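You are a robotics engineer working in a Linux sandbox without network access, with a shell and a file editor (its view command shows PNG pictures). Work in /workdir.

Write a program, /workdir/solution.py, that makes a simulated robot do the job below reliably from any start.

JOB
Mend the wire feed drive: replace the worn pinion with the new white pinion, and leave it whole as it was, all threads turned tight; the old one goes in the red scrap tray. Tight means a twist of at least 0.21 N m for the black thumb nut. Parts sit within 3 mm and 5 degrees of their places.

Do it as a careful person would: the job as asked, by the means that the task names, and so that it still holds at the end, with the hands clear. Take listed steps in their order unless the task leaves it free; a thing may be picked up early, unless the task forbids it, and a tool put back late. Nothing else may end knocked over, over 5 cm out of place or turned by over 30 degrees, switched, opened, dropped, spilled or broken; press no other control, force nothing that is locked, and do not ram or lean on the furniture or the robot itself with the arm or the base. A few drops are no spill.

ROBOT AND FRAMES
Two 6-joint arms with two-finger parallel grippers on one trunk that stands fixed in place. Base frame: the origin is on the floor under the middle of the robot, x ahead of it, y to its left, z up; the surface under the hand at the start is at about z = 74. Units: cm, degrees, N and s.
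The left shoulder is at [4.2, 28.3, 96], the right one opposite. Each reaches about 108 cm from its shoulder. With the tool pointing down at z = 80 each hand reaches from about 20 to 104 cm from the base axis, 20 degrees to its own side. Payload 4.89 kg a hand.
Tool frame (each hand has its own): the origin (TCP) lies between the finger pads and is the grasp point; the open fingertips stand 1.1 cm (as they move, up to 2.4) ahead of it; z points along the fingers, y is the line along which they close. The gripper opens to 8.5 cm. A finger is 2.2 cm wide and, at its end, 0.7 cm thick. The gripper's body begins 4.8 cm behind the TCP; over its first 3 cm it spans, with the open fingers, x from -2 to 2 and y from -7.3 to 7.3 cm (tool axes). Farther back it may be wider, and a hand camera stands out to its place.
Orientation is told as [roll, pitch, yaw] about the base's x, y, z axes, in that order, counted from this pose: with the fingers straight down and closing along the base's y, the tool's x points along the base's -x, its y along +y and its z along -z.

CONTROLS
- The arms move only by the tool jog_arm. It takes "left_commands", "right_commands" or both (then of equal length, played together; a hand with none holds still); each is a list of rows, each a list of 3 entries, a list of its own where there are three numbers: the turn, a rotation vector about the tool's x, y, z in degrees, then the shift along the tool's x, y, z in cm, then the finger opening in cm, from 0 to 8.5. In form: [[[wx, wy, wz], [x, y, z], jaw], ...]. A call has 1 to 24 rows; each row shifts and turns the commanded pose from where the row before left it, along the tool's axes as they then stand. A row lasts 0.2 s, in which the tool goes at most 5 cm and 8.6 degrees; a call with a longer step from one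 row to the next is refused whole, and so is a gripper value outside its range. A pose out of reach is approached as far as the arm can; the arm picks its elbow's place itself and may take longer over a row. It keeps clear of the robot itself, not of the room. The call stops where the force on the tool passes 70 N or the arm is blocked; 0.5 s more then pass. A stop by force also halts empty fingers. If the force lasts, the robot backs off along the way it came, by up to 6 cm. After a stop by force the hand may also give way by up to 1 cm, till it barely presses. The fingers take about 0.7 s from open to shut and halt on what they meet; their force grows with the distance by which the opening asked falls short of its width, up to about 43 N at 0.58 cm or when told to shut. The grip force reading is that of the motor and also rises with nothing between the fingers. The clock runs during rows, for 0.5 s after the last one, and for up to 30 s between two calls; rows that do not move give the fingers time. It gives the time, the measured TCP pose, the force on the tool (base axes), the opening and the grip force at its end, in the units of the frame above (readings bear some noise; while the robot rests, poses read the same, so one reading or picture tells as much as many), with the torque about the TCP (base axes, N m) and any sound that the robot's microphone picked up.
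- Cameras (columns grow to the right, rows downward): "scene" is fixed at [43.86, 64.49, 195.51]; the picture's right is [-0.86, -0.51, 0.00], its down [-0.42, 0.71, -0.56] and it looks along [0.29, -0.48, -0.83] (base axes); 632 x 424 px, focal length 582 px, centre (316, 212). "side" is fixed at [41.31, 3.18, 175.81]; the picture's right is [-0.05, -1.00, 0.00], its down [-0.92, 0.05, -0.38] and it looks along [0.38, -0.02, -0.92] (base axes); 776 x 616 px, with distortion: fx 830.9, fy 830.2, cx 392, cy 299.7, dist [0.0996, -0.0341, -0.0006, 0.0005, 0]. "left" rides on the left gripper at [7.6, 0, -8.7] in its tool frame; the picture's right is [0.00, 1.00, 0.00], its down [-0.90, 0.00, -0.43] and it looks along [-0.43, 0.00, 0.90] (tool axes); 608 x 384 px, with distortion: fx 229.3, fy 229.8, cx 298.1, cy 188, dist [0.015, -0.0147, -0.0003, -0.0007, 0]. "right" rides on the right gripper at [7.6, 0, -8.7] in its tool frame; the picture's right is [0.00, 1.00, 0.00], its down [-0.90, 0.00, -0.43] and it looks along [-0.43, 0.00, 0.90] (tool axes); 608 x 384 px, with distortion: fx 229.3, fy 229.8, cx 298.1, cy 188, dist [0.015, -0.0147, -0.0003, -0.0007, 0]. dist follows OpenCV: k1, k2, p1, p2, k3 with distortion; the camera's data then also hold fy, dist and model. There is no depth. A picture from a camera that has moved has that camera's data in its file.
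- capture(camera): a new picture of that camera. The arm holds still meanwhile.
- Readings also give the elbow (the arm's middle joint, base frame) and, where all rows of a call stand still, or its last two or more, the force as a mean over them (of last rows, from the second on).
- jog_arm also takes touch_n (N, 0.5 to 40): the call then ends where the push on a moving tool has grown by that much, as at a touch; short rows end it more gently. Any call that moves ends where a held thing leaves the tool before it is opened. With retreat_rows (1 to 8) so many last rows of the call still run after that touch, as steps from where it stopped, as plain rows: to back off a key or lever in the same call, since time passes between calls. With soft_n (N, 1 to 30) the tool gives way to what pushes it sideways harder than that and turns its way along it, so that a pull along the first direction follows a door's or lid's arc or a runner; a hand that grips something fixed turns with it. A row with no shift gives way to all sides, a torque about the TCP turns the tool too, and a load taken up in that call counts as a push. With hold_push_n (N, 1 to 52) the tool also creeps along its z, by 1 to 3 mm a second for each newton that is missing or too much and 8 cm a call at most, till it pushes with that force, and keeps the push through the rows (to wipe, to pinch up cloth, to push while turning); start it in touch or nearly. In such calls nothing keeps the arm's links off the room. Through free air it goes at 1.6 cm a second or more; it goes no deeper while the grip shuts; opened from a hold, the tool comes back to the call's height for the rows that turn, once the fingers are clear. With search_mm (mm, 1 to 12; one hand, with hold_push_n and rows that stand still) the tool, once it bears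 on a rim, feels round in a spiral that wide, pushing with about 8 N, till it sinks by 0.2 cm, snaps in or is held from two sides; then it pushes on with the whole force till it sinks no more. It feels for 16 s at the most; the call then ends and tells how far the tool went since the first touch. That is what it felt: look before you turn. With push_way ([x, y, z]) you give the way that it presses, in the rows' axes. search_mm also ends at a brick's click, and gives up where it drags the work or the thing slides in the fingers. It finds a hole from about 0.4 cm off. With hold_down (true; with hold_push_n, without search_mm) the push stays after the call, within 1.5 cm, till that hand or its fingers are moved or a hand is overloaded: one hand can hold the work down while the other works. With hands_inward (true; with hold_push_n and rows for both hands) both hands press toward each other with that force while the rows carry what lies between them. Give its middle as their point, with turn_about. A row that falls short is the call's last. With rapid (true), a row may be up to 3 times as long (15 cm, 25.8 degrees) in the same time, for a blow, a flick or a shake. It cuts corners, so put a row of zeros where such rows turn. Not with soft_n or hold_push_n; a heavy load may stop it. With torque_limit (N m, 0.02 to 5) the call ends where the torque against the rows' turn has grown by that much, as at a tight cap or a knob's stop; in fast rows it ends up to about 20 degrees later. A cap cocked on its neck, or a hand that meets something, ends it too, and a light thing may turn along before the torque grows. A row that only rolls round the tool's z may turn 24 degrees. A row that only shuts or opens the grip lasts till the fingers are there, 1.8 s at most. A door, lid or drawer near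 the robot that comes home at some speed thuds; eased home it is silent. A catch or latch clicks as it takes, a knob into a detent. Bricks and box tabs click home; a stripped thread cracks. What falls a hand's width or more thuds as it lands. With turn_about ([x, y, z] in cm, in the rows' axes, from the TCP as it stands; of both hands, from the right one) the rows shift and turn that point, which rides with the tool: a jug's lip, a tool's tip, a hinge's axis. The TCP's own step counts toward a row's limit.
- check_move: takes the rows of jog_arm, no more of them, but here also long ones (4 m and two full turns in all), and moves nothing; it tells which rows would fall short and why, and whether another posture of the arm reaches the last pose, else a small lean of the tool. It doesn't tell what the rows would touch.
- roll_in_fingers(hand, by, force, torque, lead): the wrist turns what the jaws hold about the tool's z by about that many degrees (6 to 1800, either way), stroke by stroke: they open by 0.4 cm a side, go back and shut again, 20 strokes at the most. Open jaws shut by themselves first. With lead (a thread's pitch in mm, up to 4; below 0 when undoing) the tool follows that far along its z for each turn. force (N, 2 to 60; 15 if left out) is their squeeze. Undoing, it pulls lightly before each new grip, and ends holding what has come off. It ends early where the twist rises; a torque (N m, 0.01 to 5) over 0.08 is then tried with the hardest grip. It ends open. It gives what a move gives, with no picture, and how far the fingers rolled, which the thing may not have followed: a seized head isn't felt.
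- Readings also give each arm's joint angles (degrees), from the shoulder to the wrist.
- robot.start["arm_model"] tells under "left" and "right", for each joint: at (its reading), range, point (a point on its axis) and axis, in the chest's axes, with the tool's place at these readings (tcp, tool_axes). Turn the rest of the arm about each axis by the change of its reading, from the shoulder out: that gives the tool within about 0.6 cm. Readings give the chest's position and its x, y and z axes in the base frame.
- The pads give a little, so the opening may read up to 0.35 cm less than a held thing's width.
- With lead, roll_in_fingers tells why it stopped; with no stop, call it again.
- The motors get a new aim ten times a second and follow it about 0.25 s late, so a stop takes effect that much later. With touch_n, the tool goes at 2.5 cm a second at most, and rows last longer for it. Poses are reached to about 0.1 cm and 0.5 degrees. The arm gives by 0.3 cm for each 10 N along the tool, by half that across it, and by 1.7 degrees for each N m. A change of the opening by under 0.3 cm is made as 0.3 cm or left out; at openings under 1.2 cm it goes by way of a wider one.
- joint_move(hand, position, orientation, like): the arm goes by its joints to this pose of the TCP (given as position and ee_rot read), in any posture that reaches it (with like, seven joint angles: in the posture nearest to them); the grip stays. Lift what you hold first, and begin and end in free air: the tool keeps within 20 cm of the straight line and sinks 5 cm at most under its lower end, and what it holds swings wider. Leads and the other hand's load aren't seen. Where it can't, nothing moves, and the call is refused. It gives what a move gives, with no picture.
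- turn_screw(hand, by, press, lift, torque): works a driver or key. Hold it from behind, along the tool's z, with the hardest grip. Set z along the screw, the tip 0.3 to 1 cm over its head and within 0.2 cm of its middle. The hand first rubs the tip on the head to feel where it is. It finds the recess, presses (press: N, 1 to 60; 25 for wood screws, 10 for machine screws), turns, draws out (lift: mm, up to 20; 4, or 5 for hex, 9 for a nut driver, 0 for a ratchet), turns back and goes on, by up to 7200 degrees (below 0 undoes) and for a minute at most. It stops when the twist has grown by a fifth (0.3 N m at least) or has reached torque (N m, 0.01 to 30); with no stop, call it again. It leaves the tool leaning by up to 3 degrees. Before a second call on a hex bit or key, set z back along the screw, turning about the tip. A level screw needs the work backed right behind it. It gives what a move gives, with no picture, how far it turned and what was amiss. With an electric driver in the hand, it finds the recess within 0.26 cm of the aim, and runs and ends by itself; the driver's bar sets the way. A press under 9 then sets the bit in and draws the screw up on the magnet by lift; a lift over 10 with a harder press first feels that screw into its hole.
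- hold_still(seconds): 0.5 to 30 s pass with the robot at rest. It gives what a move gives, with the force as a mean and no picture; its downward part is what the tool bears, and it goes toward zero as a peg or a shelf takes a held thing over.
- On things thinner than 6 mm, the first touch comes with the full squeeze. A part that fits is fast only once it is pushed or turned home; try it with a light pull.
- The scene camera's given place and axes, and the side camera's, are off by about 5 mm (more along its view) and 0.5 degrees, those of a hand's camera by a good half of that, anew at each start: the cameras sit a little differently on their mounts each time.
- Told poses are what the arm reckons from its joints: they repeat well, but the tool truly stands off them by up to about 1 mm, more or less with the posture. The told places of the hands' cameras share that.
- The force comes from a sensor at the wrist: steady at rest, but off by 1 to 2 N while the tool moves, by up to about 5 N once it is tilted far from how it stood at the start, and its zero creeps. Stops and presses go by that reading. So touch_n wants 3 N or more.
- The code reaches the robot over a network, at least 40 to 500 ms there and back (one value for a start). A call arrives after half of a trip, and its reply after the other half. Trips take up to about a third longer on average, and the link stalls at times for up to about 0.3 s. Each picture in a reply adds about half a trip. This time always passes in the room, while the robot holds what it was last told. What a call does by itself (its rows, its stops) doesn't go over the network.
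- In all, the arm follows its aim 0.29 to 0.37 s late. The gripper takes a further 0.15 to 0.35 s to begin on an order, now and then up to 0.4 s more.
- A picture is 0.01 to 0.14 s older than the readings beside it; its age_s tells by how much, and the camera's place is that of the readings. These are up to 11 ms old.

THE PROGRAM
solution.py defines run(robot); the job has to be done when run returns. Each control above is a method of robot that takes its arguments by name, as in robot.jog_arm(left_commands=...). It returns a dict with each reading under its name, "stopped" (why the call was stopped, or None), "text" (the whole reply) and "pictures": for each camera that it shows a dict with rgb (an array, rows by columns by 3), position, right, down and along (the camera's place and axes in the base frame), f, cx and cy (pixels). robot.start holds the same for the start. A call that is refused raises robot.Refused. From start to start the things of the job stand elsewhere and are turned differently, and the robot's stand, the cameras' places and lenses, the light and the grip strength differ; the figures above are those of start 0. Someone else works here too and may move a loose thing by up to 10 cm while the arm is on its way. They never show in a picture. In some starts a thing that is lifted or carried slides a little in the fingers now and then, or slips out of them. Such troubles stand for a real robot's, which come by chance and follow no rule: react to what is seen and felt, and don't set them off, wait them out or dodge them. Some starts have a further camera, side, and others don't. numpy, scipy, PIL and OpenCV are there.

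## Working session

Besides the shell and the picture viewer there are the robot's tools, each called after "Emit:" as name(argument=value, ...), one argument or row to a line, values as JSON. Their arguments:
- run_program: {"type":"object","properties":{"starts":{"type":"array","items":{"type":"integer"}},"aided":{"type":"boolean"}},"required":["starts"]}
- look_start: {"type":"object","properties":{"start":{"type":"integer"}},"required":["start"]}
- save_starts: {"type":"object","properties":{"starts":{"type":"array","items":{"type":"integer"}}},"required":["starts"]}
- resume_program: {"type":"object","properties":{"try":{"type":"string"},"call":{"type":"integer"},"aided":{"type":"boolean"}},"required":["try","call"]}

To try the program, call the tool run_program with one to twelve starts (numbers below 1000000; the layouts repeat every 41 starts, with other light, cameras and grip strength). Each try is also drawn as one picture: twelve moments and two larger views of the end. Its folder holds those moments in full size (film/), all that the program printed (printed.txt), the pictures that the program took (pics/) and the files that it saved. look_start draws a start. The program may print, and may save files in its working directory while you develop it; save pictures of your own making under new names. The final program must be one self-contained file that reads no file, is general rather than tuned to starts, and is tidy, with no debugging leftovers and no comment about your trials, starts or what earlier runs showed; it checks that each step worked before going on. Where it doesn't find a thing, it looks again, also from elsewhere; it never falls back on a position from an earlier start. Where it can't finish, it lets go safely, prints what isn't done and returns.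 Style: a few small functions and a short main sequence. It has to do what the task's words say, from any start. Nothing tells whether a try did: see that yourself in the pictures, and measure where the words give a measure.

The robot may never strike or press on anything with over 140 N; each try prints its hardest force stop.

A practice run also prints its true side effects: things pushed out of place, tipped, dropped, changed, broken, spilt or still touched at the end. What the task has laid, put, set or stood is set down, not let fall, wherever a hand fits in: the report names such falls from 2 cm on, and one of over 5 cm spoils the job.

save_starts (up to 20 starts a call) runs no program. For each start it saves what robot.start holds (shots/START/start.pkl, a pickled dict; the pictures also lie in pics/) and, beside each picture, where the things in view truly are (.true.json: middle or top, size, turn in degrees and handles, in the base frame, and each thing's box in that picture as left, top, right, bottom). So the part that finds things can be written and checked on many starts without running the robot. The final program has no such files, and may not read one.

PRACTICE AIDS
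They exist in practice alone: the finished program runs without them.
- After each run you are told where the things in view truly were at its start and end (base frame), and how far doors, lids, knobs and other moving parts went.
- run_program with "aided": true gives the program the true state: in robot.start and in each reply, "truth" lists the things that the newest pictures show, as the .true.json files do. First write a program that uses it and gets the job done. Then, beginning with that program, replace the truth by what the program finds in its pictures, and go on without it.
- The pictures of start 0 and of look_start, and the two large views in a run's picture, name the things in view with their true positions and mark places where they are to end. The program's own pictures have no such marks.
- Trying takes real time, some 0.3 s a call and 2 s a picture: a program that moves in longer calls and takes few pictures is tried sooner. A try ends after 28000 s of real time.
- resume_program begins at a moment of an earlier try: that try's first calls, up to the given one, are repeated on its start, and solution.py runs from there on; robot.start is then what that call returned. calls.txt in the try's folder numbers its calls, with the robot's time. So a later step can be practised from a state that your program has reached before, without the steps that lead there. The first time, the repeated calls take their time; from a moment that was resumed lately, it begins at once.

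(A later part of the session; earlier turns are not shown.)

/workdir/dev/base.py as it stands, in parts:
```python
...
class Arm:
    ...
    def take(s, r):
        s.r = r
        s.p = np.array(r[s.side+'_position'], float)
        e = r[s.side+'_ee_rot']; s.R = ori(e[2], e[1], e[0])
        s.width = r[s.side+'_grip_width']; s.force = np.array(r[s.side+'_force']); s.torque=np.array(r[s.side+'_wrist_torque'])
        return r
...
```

```bash
cd /workdir
cat > dev/eye.py <<'EOF'
import numpy as np, cv2
from scipy.spatial.transform import Rotation
from scipy.ndimage import map_coordinates
from scipy.optimize import least_squares

def pose(shift=(0, 0, 0), turn=(0, 0, 0)):
    """A 4 x 4 pose from a shift (cm) and a rotation vector (degrees)."""
    T = np.eye(4)
    T[:3, :3] = Rotation.from_rotvec(turn, degrees=True).as_matrix()
    T[:3, 3] = shift
    return T

def apply(T, points):
    return np.asarray(points, float) @ T[:3, :3].T + T[:3, 3]

inv = np.linalg.inv
DOWN = np.diag([-1.0, 1.0, -1.0, 1.0])

def disc(r, z0, z1, x=0.0, y=0.0, hole=False):
    return True, np.array([x, y, (z0 + z1) / 2]), np.array([r, r, (z1 - z0) / 2]), hole

def box(hx, hy, z0, z1, x=0.0, y=0.0, hole=False):
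    return False, np.array([x, y, (z0 + z1) / 2]), np.array([hx, hy, (z1 - z0) / 2]), hole

def entry(solids, origin, rays, margin=0.0):
    """Where each ray first enters one of the solids, in ray lengths (inf: never)."""
    first = np.full(len(rays), np.inf)
    rays = np.where(np.abs(rays) < 1e-9, 1e-9, rays)
    for is_round, centre, half, hole in solids:
        if hole:
            continue
        o, half = origin - centre, half + margin
        ends = np.stack([(-half - o) / rays, (half - o) / rays])
        near, far = ends.min(0).max(1), ends.max(0).min(1)
        if is_round:
            a, b = (rays[:, :2] ** 2).sum(1), rays[:, :2] @ o[:2]
            root = b * b - a * (o[:2] @ o[:2] - half[0] ** 2)
            reach = np.sqrt(np.maximum(root, 0))
            near, far = np.maximum(near, (-b - reach) / a), np.where(root > 0, np.minimum(far, (reach - b) / a), -1)
        first = np.where((near < far) & (near > 0), np.minimum(first, near), first)
    return first

def edges(solids, eye, counts=None):
    """Points on the edges of the solids, with their tangents, for an eye in the solids' frame."""
    points, tangents = [], []
    def line(a, b):
        n = int(np.clip(np.linalg.norm(b - a) / 0.2, 3, 30)) if counts is None else counts.pop(0)
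        used.append(n)
        points.append(a + np.linspace(0.1, 0.9, n)[:, None] * (b - a))
        tangents.append(np.tile((b - a) / np.linalg.norm(b - a), (n, 1)))
    used=[]
    for is_round, centre, half, hole in solids:
        up = half * [0, 0, 1]
        if is_round:
            n = int(np.clip(half[0] * 32, 16, 48)) if counts is None else counts.pop(0); used.append(n)
            a = np.arange(n) * 2 * np.pi / n
            for end in (-up, up):
                points.append(centre + end + half[0] * np.c_[np.cos(a), np.sin(a), 0 * a])
                tangents.append(np.c_[-np.sin(a), np.cos(a), 0 * a])
            to_eye = (eye - centre)[:2]
            swing = np.arccos(min(1.0, half[0] / np.linalg.norm(to_eye)))
            rim = [half[0] * np.array([np.cos(a), np.sin(a), 0]) for a in np.arctan2(*to_eye[::-1]) + np.array([-swing, swing])]
        else:
            rim = [half * [sx, sy, 0] for sx, sy in ((1, 1), (1, -1), (-1, -1), (-1, 1))]
            for end in (-up, up):
                for k in range(4):
                    line(centre + end + rim[k], centre + end + rim[k - 1])
        for corner in [] if hole else rim:
            line(centre + corner - up, centre + corner + up)
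    return np.vstack(points), np.vstack(tangents), used

def fingers(opening):
    """The fingers and the palm in the tool's frame, somewhat oversize."""
    tip = np.sqrt(5.715 ** 2 - (opening / 2 - 0.48) ** 2) - 3.3
    solids = [box(3.8, 3.8, -12, -5.2), box(2.2, 7.5, -9, -4.2)]
    for s in (-1, 1):
        solids += [box(1.2, 0.42, tip - 3.8, tip + 0.1, y=s * (opening / 2 + 0.33)),
                   box(0.9, 0.5, tip - 4, tip - 0.7, y=s * (opening / 2 + 1.0)),
                   box(2.05, 1.0, -6, tip - 3.7, y=s * (opening / 2 + 1.05)),
                   box(1.5, 2.1, -6, tip - 4.0, y=s * (opening / 2 + 2.4))]
    return solids

MOUNT = np.array([[0, -0.9022, -0.4313, 7.62], [1, 0, 0, 0], [0, -0.4313, 0.9022, -8.73], [0, 0, 0, 1]])

class View:
    def __init__(self, picture, opening, mount=np.eye(4)):
        self.rgb = picture["rgb"].astype(np.float32)
        self.told = np.eye(4)
        self.told[:3] = np.c_[picture["right"], picture["down"], picture["along"], picture["position"]]
        self.K = np.array([[picture["f"], 0, picture["cx"]], [0, picture.get("fy", picture["f"]), picture["cy"]], [0, 0, 1]])
        self.dist = np.array(picture.get("dist", np.zeros(5)), float)
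        self.tool, self.opening = self.told @ inv(MOUNT), opening
        self.camera = self.told @ mount

    def project(self, points, camera=None):
        q = apply(inv(self.camera if camera is None else camera), points)
        x, y = (q[:, :2] / np.maximum(q[:, 2:], 1e-3)).T
        k1, k2, p1, p2, k3 = self.dist
        r2 = np.minimum(x * x + y * y, 3.0)
        k = 1 + r2 * (k1 + r2 * (k2 + r2 * k3))
        x, y = x * k + 2 * p1 * x * y + p2 * (r2 + 2 * x * x), y * k + p1 * (r2 + 2 * y * y) + 2 * p2 * x * y
        return np.c_[x, y, np.ones(len(x))] @ self.K[:2].T

    def rays(self, pixels):
        flat = cv2.undistortPoints(np.asarray(pixels, float).reshape(-1, 1, 2), self.K, self.dist)[:, 0]
        return np.c_[flat, np.ones(len(flat))] @ self.camera[:3, :3].T

    def depth(self, bodies, rays, margin=0.0):
        """Where the rays first meet one of the bodies, each a pair of solids and pose."""
        return np.min([entry(solids, apply(inv(T), self.camera[:3, 3]), rays @ T[:3, :3], margin) for solids, T in bodies], axis=0)

    def seen_edges(self, solids, T, others=()):
        """The edge points that this view shows (own frame), their pixels and their normals in the picture."""
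        eye = self.camera[:3, 3]
        points, tangents, used = edges(solids, apply(inv(T), eye))
        world = apply(T, points)
        pixels = self.project(world)
        along = self.project(apply(T, points + 0.01 * tangents)) - pixels
        length = np.linalg.norm(along, axis=1)
        clear = self.depth([(solids, T), (fingers(self.opening), self.tool), *others], world - eye, -0.02) > 0.999
        keep = clear & (length > 0.02) & (pixels > 8).all(1) & (pixels < np.array(self.rgb.shape[1::-1]) - 8).all(1)
        self.last=(keep,used)
        return points[keep], pixels[keep], (along[:, ::-1] * [1, -1])[keep] / length[keep, None]

    def nearest_step(self, pixels, normals, reach):
        """The offset (px) and the height of the best colour step along each normal."""
        offsets = np.arange(-reach - 1, reach + 1.01, 0.5)
        at = (pixels[:, None] + offsets[:, None] * normals[:, None]).astype(np.float32)
        colour = cv2.remap(self.rgb, at[..., 0], at[..., 1], cv2.INTER_CUBIC)
        step = np.linalg.norm(colour[:, 2:] - colour[:, :-2], axis=2)
        inner = step[:, 1:-1]
        peak = (inner >= step[:, :-2]) & (inner > step[:, 2:])
        best = (peak * np.sqrt(inner) * np.exp(-(offsets[2:-2] / (1.2 * reach)) ** 2)).argmax(1)
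        rows = np.arange(len(best))
        a, b, c = (step[rows, best + k] for k in range(3))
        return offsets[2 + best] + 0.25 * np.clip((a - c) / (a - 2 * b + c - 1e-6), -1, 1), b * peak[rows, best]
EOF
cat > dev/draw.py <<'EOF'
import numpy as np, cv2
def overlay(v, bodies, crop=None, sc=4, others=()):
    im=np.clip(v.rgb,0,255).astype(np.uint8)
    x0,y0,x1,y1=crop or (0,0,im.shape[1],im.shape[0])
    im=cv2.resize(im[y0:y1,x0:x1],None,fx=sc,fy=sc,interpolation=cv2.INTER_CUBIC)
    for k,(solids,T) in enumerate(bodies):
        _,px,_=v.seen_edges(solids,T,[b for j,b in enumerate(bodies) if j!=k]+list(others))
        for u in px: cv2.circle(im,(int(round((u[0]-x0+.5)*sc-.5)),int(round((u[1]-y0+.5)*sc-.5))),1,(255,0,255),-1)
    return im
def tile(ims, cols, out):
    h=max(i.shape[0] for i in ims); w=max(i.shape[1] for i in ims)
    M=np.zeros((-(-len(ims)//cols)*h,cols*w,3),np.uint8)
    for k,i in enumerate(ims): M[(k//cols)*h:(k//cols)*h+i.shape[0],(k%cols)*w:(k%cols)*w+i.shape[1]]=i
    cv2.imwrite(out,M[...,::-1])
EOF
cat > dev/t1.py <<'EOF'
import sys,glob,pickle; sys.path.insert(0,'dev')
from eye import *; from draw import *
np.set_printoptions(precision=4,suppress=True,linewidth=200)
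Ms=[]
for f in glob.glob('runs/0*/*.pkl'):
    p=pickle.load(open(f,'rb'))
    if p['rgb'].shape[0]!=384: continue
    v=View(p,8.5); T=np.eye(4); T[:3,:3]=p['R']; T[:3,3]=p['p']; Ms.append(inv(T)@v.told)
print(len(Ms), np.mean(Ms,0), np.std(Ms,0))
D=[box(6.5,9.5,6,7,x=1.5), box(1.5,5.2,10.4,11.4), box(1.1,.9,8,10.3,x=3.5)]
for s in (-1,1): D+=[disc(1.4,11.8,13,y=3.2*s), disc(1.5,8,9.3,6,3.7*s), box(.85,.85,7,9.3,2.1,8.2*s), disc(.5,7,7.2,-4,8.5*s), disc(.5,7,7.2,7,8.5*s)]
ims=[]
for n in ('a03','a10'):
    p=pickle.load(open(f'runs/004_start0/{n}.pkl','rb')); v=View(p,8.5)
    ims.append(overlay(v,[(D,pose((77,10,74)))],(140,10,460,290),3))
tile(ims,2,'v/a.png')
EOF
python3 dev/t1.py
```

```text
167 [[-0.0001 -0.9027 -0.4302  7.6069]
 [ 1.      0.0002 -0.0005 -0.013 ]
 [ 0.0006 -0.4302  0.9027 -8.7428]
 [ 0.      0.      0.      1.    ]] [[0.0009 0.0005 0.0012 0.0528]
 [0.     0.0009 0.0011 0.0611]
 [0.0011 0.0012 0.0006 0.021 ]
 [0.     0.     0.     0.    ]]
```

View /workdir/v/a.png

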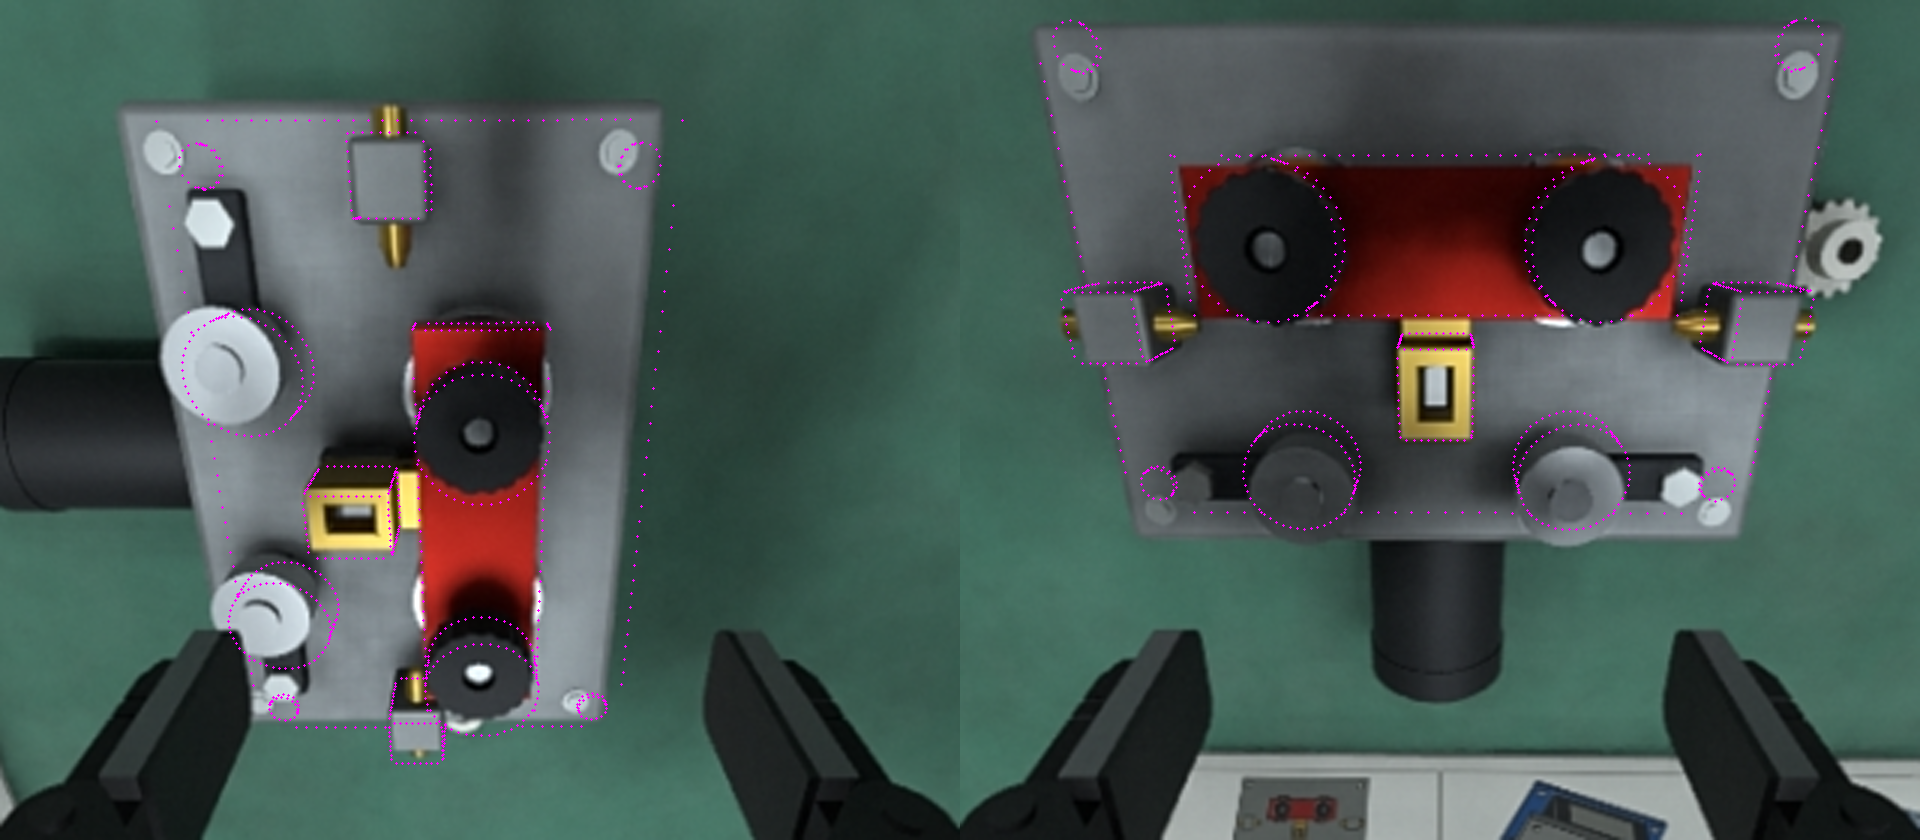

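```bash
cd /workdir && ls && ls dev runs v && cat dev/base.py && cat dev/eye.py
```

```text
dev
pics
runs
shots
solution.py
start0
v
dev:
base.py
draw.py
e1.py
e2.py
e3.py
e4.py
e5.py
e6.py
e7.py
e8.py
eye.py
mont.py
t1.py

runs:
003_start0
004_start0
005_start0
006_start0
007_start0
008_start0
009_start0
010_start1
010_start14
010_start2
010_start29
010_start3
010_start33
010_start7
010_start9
011_start0

v:
a.png
b.png
c.png
scene0.png
scene1.png
side0.png
side1.png
import numpy as np, cv2, pickle, time
from scipy.spatial.transform import Rotation as Rot
np.set_printoptions(precision=3, suppress=True, linewidth=200)
R0 = np.diag([-1.0, 1.0, -1.0])
def ori(yaw=0, pitch=0, roll=0):
    return Rot.from_euler('xyz', [roll, pitch, yaw], degrees=True).as_matrix() @ R0
class Arm:
    def __init__(s, robot, side):
        s.robot, s.side = robot, side
        s.take(robot.start); s.jaw = min(8.5,s.width); s.sync()
    def sync(s):
        s.cp, s.cR = s.p.copy(), s.R.copy()
    def take(s, r):
        s.r = r
        s.p = np.array(r[s.side+'_position'], float)
        e = r[s.side+'_ee_rot']; s.R = ori(e[2], e[1], e[0])
        s.width = r[s.side+'_grip_width']; s.force = np.array(r[s.side+'_force']); s.torque=np.array(r[s.side+'_wrist_torque'])
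        return r
    def say(s, tag=''):
        r=s.r
        extra={k:v for k,v in r.items() if not k.startswith(('left','right','chest')) and k not in ('text','time','truth','pictures','stopped','arm_model')}
        print(tag, 't', r['time'], 'p', s.p, 'err', s.p-s.cp, 'rot', r[s.side+'_ee_rot'], 'F', s.force, 'T', s.torque, 'w', s.width, 'g', r[s.side+'_grasp_force'], (r['stopped'] or '')[:110], {k:v for k,v in extra.items() if not k.startswith('stopped')} or '', flush=True)
    def jog(s, rows, **kw):
        p0=s.cp.copy()
        for w,d,j in rows:
            s.cp = s.cp + s.cR @ np.array(d); s.cR = s.cR @ Rot.from_rotvec(w, degrees=True).as_matrix()
        r = s.take(s.robot.jog_arm(**{s.side+'_commands': rows}, **kw))
        if r['stopped'] and "row's line" in r['stopped'] and np.linalg.norm(s.cp-p0)>1e-6:
            u=(s.cp-p0)/np.linalg.norm(s.cp-p0); s.cp=p0+u*((s.p-p0)@u)
        elif r['stopped'] or 'hold_push_n' in kw or 'soft_n' in kw: s.sync()
        return r
    def rows(s, p, R=None, jaw=None, step=4.0, turn=8.0, ease=True):
        R = s.cR if R is None else R
        if jaw is not None: s.jaw = jaw
        d = np.array(p, float) - s.cp
        w = Rot.from_matrix(s.cR.T @ R).as_rotvec(degrees=True)
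        n = int(max(1, np.ceil(np.linalg.norm(d)/step), np.ceil(np.linalg.norm(w)/turn)))
        parts = np.array([1.0]*n + ([0.5,0.2,0.0] if ease else [])); parts/=parts.sum()
        out = []; Rk = s.cR
        for k in parts:
            out.append([(w*k).tolist(), (Rk.T @ d*k).tolist(), float(min(8.5,s.jaw))])
            Rk = Rk @ Rot.from_rotvec(w*k, degrees=True).as_matrix()
        return out
    def move(s, p, R=None, jaw=None, step=4.0, turn=8.0, ease=True, **kw):
        rows = s.rows(p, R, jaw, step, turn, ease)
        for i in range(0, len(rows), 24):
            r = s.jog(rows[i:i+24], **kw)
            if r['stopped']: break
        return r
    def z(s, z, **kw):
        return s.move([s.cp[0], s.cp[1], z], **kw)
    def exact(s, p, R=None, **kw):
        p=np.array(p,float); R = s.cR if R is None else R
        s.move(p+[0,0,0.6], R, **kw)
        for dz in (0.3,0):
            s.sync(); s.move(p+[0,0,dz], R)
        s.sync()
    def grip(s, jaw):
        s.jaw = jaw
        return s.jog([[[0,0,0],[0,0,0],jaw]])
    def still(s, n=2, **kw):
        return s.jog([[[0,0,0],[0,0,0],s.jaw]]*n, **kw)
    def snap(s, name, cam=None):
        r = s.robot.capture(camera=cam or s.side)
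        pic = dict(r['pictures'][cam or s.side]); pic['p']=s.p; pic['R']=s.R; pic['width']=s.width; pic['truth']=r.get('truth'); pic['joints']=s.r[s.side+'_joint angles']
        pickle.dump(pic, open(name+'.pkl','wb')); s.truth=r.get('truth')
        return pic
def things(r, name):
    return [(t['centre'],t['yaw'],t['tilt']) for t in (r['truth'] if isinstance(r,dict) else r) if name in t['name']]
import numpy as np, cv2
from scipy.spatial.transform import Rotation
from scipy.ndimage import map_coordinates
from scipy.optimize import least_squares

def pose(shift=(0, 0, 0), turn=(0, 0, 0)):
    """A 4 x 4 pose from a shift (cm) and a rotation vector (degrees)."""
    T = np.eye(4)
    T[:3, :3] = Rotation.from_rotvec(turn, degrees=True).as_matrix()
    T[:3, 3] = shift
    return T

def apply(T, points):
    return np.asarray(points, float) @ T[:3, :3].T + T[:3, 3]

inv = np.linalg.inv
DOWN = np.diag([-1.0, 1.0, -1.0, 1.0])

def disc(r, z0, z1, x=0.0, y=0.0, hole=False):
    return True, np.array([x, y, (z0 + z1) / 2]), np.array([r, r, (z1 - z0) / 2]), hole

def box(hx, hy, z0, z1, x=0.0, y=0.0, hole=False):
    return False, np.array([x, y, (z0 + z1) / 2]), np.array([hx, hy, (z1 - z0) / 2]), hole

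def entry(solids, origin, rays, margin=0.0):
    """Where each ray first enters one of the solids, in ray lengths (inf: never)."""
    first = np.full(len(rays), np.inf)
    rays = np.where(np.abs(rays) < 1e-9, 1e-9, rays)
    for is_round, centre, half, hole in solids:
        if hole:
            continue
        o, half = origin - centre, half + margin
        ends = np.stack([(-half - o) / rays, (half - o) / rays])
        near, far = ends.min(0).max(1), ends.max(0).min(1)
        if is_round:
            a, b = (rays[:, :2] ** 2).sum(1), rays[:, :2] @ o[:2]
            root = b * b - a * (o[:2] @ o[:2] - half[0] ** 2)
            reach = np.sqrt(np.maximum(root, 0))
            near, far = np.maximum(near, (-b - reach) / a), np.where(root > 0, np.minimum(far, (reach - b) / a), -1)
        first = np.where((near < far) & (near > 0), np.minimum(first, near), first)
    return first

def edges(solids, eye, counts=None):
    """Points on the edges of the solids, with their tangents, for an eye in the solids' frame."""
    points, tangents = [], []
    def line(a, b):
        n = int(np.clip(np.linalg.norm(b - a) / 0.2, 3, 30)) if counts is None else counts.pop(0)
        used.append(n)
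        points.append(a + np.linspace(0.1, 0.9, n)[:, None] * (b - a))
        tangents.append(np.tile((b - a) / np.linalg.norm(b - a), (n, 1)))
    used=[]
    for is_round, centre, half, hole in solids:
        up = half * [0, 0, 1]
        if is_round:
            n = int(np.clip(half[0] * 32, 16, 48)) if counts is None else counts.pop(0); used.append(n)
            a = np.arange(n) * 2 * np.pi / n
            for end in (-up, up):
                points.append(centre + end + half[0] * np.c_[np.cos(a), np.sin(a), 0 * a])
                tangents.append(np.c_[-np.sin(a), np.cos(a), 0 * a])
            to_eye = (eye - centre)[:2]
            swing = np.arccos(min(1.0, half[0] / np.linalg.norm(to_eye)))
            rim = [half[0] * np.array([np.cos(a), np.sin(a), 0]) for a in np.arctan2(*to_eye[::-1]) + np.array([-swing, swing])]
        else:
            rim = [half * [sx, sy, 0] for sx, sy in ((1, 1), (1, -1), (-1, -1), (-1, 1))]
            for end in (-up, up):
                for k in range(4):
                    line(centre + end + rim[k], centre + end + rim[k - 1])
        for corner in [] if hole else rim:
            line(centre + corner - up, centre + corner + up)
    return np.vstack(points), np.vstack(tangents), used

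def fingers(opening):
    """The fingers and the palm in the tool's frame, somewhat oversize."""
    tip = np.sqrt(5.715 ** 2 - (opening / 2 - 0.48) ** 2) - 3.3
    solids = [box(3.8, 3.8, -12, -5.2), box(2.2, 7.5, -9, -4.2)]
    for s in (-1, 1):
        solids += [box(1.2, 0.42, tip - 3.8, tip + 0.1, y=s * (opening / 2 + 0.33)),
                   box(0.9, 0.5, tip - 4, tip - 0.7, y=s * (opening / 2 + 1.0)),
                   box(2.05, 1.0, -6, tip - 3.7, y=s * (opening / 2 + 1.05)),
                   box(1.5, 2.1, -6, tip - 4.0, y=s * (opening / 2 + 2.4))]
    return solids

MOUNT = np.array([[0, -0.9022, -0.4313, 7.62], [1, 0, 0, 0], [0, -0.4313, 0.9022, -8.73], [0, 0, 0, 1]])

class View:
    def __init__(self, picture, opening, mount=np.eye(4)):
        self.rgb = picture["rgb"].astype(np.float32)
        self.told = np.eye(4)
        self.told[:3] = np.c_[picture["right"], picture["down"], picture["along"], picture["position"]]
        self.K = np.array([[picture["f"], 0, picture["cx"]], [0, picture.get("fy", picture["f"]), picture["cy"]], [0, 0, 1]])
        self.dist = np.array(picture.get("dist", np.zeros(5)), float)
        self.tool, self.opening = self.told @ inv(MOUNT), opening
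        self.camera = self.told @ mount

    def project(self, points, camera=None):
        q = apply(inv(self.camera if camera is None else camera), points)
        x, y = (q[:, :2] / np.maximum(q[:, 2:], 1e-3)).T
        k1, k2, p1, p2, k3 = self.dist
        r2 = np.minimum(x * x + y * y, 3.0)
        k = 1 + r2 * (k1 + r2 * (k2 + r2 * k3))
        x, y = x * k + 2 * p1 * x * y + p2 * (r2 + 2 * x * x), y * k + p1 * (r2 + 2 * y * y) + 2 * p2 * x * y
        return np.c_[x, y, np.ones(len(x))] @ self.K[:2].T

    def rays(self, pixels):
        flat = cv2.undistortPoints(np.asarray(pixels, float).reshape(-1, 1, 2), self.K, self.dist)[:, 0]
        return np.c_[flat, np.ones(len(flat))] @ self.camera[:3, :3].T

    def depth(self, bodies, rays, margin=0.0):
        """Where the rays first meet one of the bodies, each a pair of solids and pose."""
        return np.min([entry(solids, apply(inv(T), self.camera[:3, 3]), rays @ T[:3, :3], margin) for solids, T in bodies], axis=0)

    def seen_edges(self, solids, T, others=()):
        """The edge points that this view shows (own frame), their pixels and their normals in the picture."""
        eye = self.camera[:3, 3]
        points, tangents, used = edges(solids, apply(inv(T), eye))
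        world = apply(T, points)
        pixels = self.project(world)
        along = self.project(apply(T, points + 0.01 * tangents)) - pixels
        length = np.linalg.norm(along, axis=1)
        clear = self.depth([(solids, T), (fingers(self.opening), self.tool), *others], world - eye, -0.02) > 0.999
        keep = clear & (length > 0.02) & (pixels > 8).all(1) & (pixels < np.array(self.rgb.shape[1::-1]) - 8).all(1)
        self.last=(keep,used)
        return points[keep], pixels[keep], (along[:, ::-1] * [1, -1])[keep] / length[keep, None]

    def nearest_step(self, pixels, normals, reach):
        """The offset (px) and the height of the best colour step along each normal."""
        offsets = np.arange(-reach - 1, reach + 1.01, 0.5)
        at = (pixels[:, None] + offsets[:, None] * normals[:, None]).astype(np.float32)
        colour = cv2.remap(self.rgb, at[..., 0], at[..., 1], cv2.INTER_CUBIC)
        step = np.linalg.norm(colour[:, 2:] - colour[:, :-2], axis=2)
        inner = step[:, 1:-1]
        peak = (inner >= step[:, :-2]) & (inner > step[:, 2:])
        best = (peak * np.sqrt(inner) * np.exp(-(offsets[2:-2] / (1.2 * reach)) ** 2)).argmax(1)
        rows = np.arange(len(best))
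        a, b, c = (step[rows, best + k] for k in range(3))
        return offsets[2 + best] + 0.25 * np.clip((a - c) / (a - 2 * b + c - 1e-6), -1, 1), b * peak[rows, best]
```

```bash
cd /workdir && cat dev/draw.py dev/t1.py dev/mont.py dev/e8.py && cat shots/0/pics/*left*.true.json | head -c 3000; ls shots/0/pics
```

```text
import numpy as np, cv2
def overlay(v, bodies, crop=None, sc=4, others=()):
    im=np.clip(v.rgb,0,255).astype(np.uint8)
    x0,y0,x1,y1=crop or (0,0,im.shape[1],im.shape[0])
    im=cv2.resize(im[y0:y1,x0:x1],None,fx=sc,fy=sc,interpolation=cv2.INTER_CUBIC)
    for k,(solids,T) in enumerate(bodies):
        _,px,_=v.seen_edges(solids,T,[b for j,b in enumerate(bodies) if j!=k]+list(others))
        for u in px: cv2.circle(im,(int(round((u[0]-x0+.5)*sc-.5)),int(round((u[1]-y0+.5)*sc-.5))),1,(255,0,255),-1)
    return im
def tile(ims, cols, out):
    h=max(i.shape[0] for i in ims); w=max(i.shape[1] for i in ims)
    M=np.zeros((-(-len(ims)//cols)*h,cols*w,3),np.uint8)
    for k,i in enumerate(ims): M[(k//cols)*h:(k//cols)*h+i.shape[0],(k%cols)*w:(k%cols)*w+i.shape[1]]=i
    cv2.imwrite(out,M[...,::-1])
import sys,glob,pickle; sys.path.insert(0,'dev')
from eye import *; from draw import *
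np.set_printoptions(precision=4,suppress=True,linewidth=200)
Ms=[]
for f in glob.glob('runs/0*/*.pkl'):
    p=pickle.load(open(f,'rb'))
    if p['rgb'].shape[0]!=384: continue
    v=View(p,8.5); T=np.eye(4); T[:3,:3]=p['R']; T[:3,3]=p['p']; Ms.append(inv(T)@v.told)
print(len(Ms), np.mean(Ms,0), np.std(Ms,0))
D=[box(6.5,9.5,6,7,x=1.5), box(1.5,5.2,10.4,11.4), box(1.1,.9,8,10.3,x=3.5)]
for s in (-1,1): D+=[disc(1.4,11.8,13,y=3.2*s), disc(1.5,8,9.3,6,3.7*s), box(.85,.85,7,9.3,2.1,8.2*s), disc(.5,7,7.2,-4,8.5*s), disc(.5,7,7.2,7,8.5*s)]
ims=[]
for n in ('a03','a10'):
    p=pickle.load(open(f'runs/004_start0/{n}.pkl','rb')); v=View(p,8.5)
    ims.append(overlay(v,[(D,pose((77,10,74)))],(140,10,460,290),3))
tile(ims,2,'v/a.png')
import sys, pickle, numpy as np
from PIL import Image, ImageDraw
# usage: mont.py out cols scale crop(x0,y0,x1,y1|-) files...
out, cols, sc, crop = sys.argv[1], int(sys.argv[2]), float(sys.argv[3]), sys.argv[4]
ims=[]
for f in sys.argv[5:]:
    im = Image.fromarray(pickle.load(open(f,'rb'))['rgb']) if f.endswith('pkl') else Image.open(f).convert('RGB')
    if crop!='-': im=im.crop(tuple(map(int,crop.split(','))))
    im=im.resize((int(im.width*sc),int(im.height*sc)),Image.LANCZOS)
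    ImageDraw.Draw(im).text((3,3),'/'.join(f.split('/')[-3:]),fill=(255,255,0))
    ims.append(im)
w=max(i.width for i in ims); h=max(i.height for i in ims)
M=Image.new('RGB',(cols*w,-(-len(ims)//cols)*h))
for k,i in enumerate(ims): M.paste(i,((k%cols)*w,(k//cols)*h))
M.save(out)
C = np.array([77.,10,0])
def truth(a, key, k=0, near=None):
    a.snap('tmp','side'); t=things(a.truth,key); a.snap('tmp'); t+=things(a.truth,key)
    if near is not None: t.sort(key=lambda q: np.hypot(q[0][0]-near[0],q[0][1]-near[1]))
    print('truth',key,t[:1]); return t[0] if t else None
def probe(a, name, xy, yaw, z0, z1, offs, n=8):
    for o in offs:
        a.exact([xy[0]+o[0],xy[1]+o[1],z0], ori(yaw)); p=a.p.copy()
        a.z(z1-0.3, step=0.25, ease=False, touch_n=n); print(name, o, 'from', p, 'to', a.p, 'short %.2f'%(a.p[2]-z1), 'F',a.force, 'w', a.width, a.r.get('heard',''), flush=True)
        if o is not offs[-1]: a.z(z0+0.6, step=1)
def pick(a, xy, z, yaw, jaw):
    a.move([xy[0],xy[1],90], ori(yaw), jaw=jaw); a.exact([xy[0],xy[1],z]); a.grip(0); a.say('grip'); a.z(90, step=2)

def spin(a, deg, dz=0, per=24, **kw):
    n=int(np.ceil(abs(deg)/per))
    return a.jog([[[0,0,deg/n],[0,0,dz/n],a.jaw]]*n, **kw)

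def curve(a, step, n, stop):
    out=[]
    for k in range(n):
        a.jog([[[0,0,step],[0,0,0],0]]+[[[0,0,0],[0,0,0],0]]*2)
        out.append('%.1f:%.2f%s'%(a.r['left_ee_rot'][2], a.torque[2], a.r.get('heard','')))
        if stop(a.torque[2]): break
    print(' '.join(out), 'w', a.width, flush=True)
def run(robot):
    a = Arm(robot, 'left')
    a.exact(C+[0,-3.2,88.0], ori(0)); a.grip(0); a.say('grip')
    curve(a,-3,25,lambda t:False)
    curve(a,3,40,lambda t:t>0.3)
    a.grip(3.8); a.z(92); a.move(C+[0,3.2,92], ori(100)); a.exact(C+[0,3.2,88.0]); a.grip(0)
    curve(a,5,50,lambda t:t>0.1)
    curve(a,2,40,lambda t:t>0.9)
    truth(a,'nut',near=(77,13))
{"time_s": 0.0, "things": [{"name": "white pinion", "centre": [77.7, 23.9, 74.9], "size": [3.0, 3.0, 1.9], "yaw": 141.0, "tilt": 0, "foot_top_z": [74.0, 75.9], "box": [297, 229, 311, 242]}, {"name": "brass wire guide", "centre": [79.9, 10.0, 83.1], "size": [1.8, 3.5, 2.3], "yaw": -90.0, "tilt": 0, "foot_top_z": [82.0, 84.3], "box": [233, 273, 243, 280]}, {"name": "red bearing bar", "centre": [77.0, 10.0, 84.9], "size": [10.4, 3.0, 1.0], "yaw": -90.0, "tilt": 0, "foot_top_z": [84.4, 85.4], "box": [219, 258, 262, 273]}, {"name": "steel feed roller", "centre": [77.0, 13.2, 83.1], "size": [4.0, 3.8, 2.4], "yaw": -90.0, "tilt": 0, "foot_top_z": [81.9, 84.3], "box": [242, 248, 263, 263]}, {"name": "steel feed roller", "centre": [77.0, 6.8, 83.1], "size": [4.0, 3.8, 2.4], "yaw": -90.0, "tilt": 0, "foot_top_z": [81.9, 84.3], "box": [222, 248, 233, 258]}, {"name": "black thumb nut", "centre": [77.0, 13.2, 86.2], "size": [2.8, 2.7, 1.6], "yaw": -90.0, "tilt": 0, "foot_top_z": [85.4, 87.0], "box": [241, 264, 257, 279]}, {"name": "black thumb nut", "centre": [77.0, 6.8, 86.2], "size": [2.8, 2.7, 1.6], "yaw": -90.0, "tilt": 0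, "foot_top_z": [85.4, 87.0], "box": [213, 265, 224, 279]}, {"name": "worn pinion", "centre": [77.0, 10.0, 82.0], "size": [3.0, 3.0, 1.9], "yaw": -90.0, "tilt": 0, "foot_top_z": [81.1, 83.0], "box": [232, 247, 246, 258]}, {"name": "scrap", "top": [80.0, -22.0, 74.4], "size": [13.4, 9.4], "yaw": -90.0}, {"name": "red scrap tray", "centre": [80.0, -22.0, 75.5], "size": [14.0, 10.0, 3.0], "yaw": -90.0, "tilt": 0, "foot_top_z": [74.0, 77.0], "box": [71, 225, 149, 266]}]}000_left.json
000_left.png
000_left.true.json
000_right.json
000_right.png
000_right.true.json
000_scene.json
000_scene.png
000_scene.true.json
000_side.json
000_side.png
000_side.true.json
```

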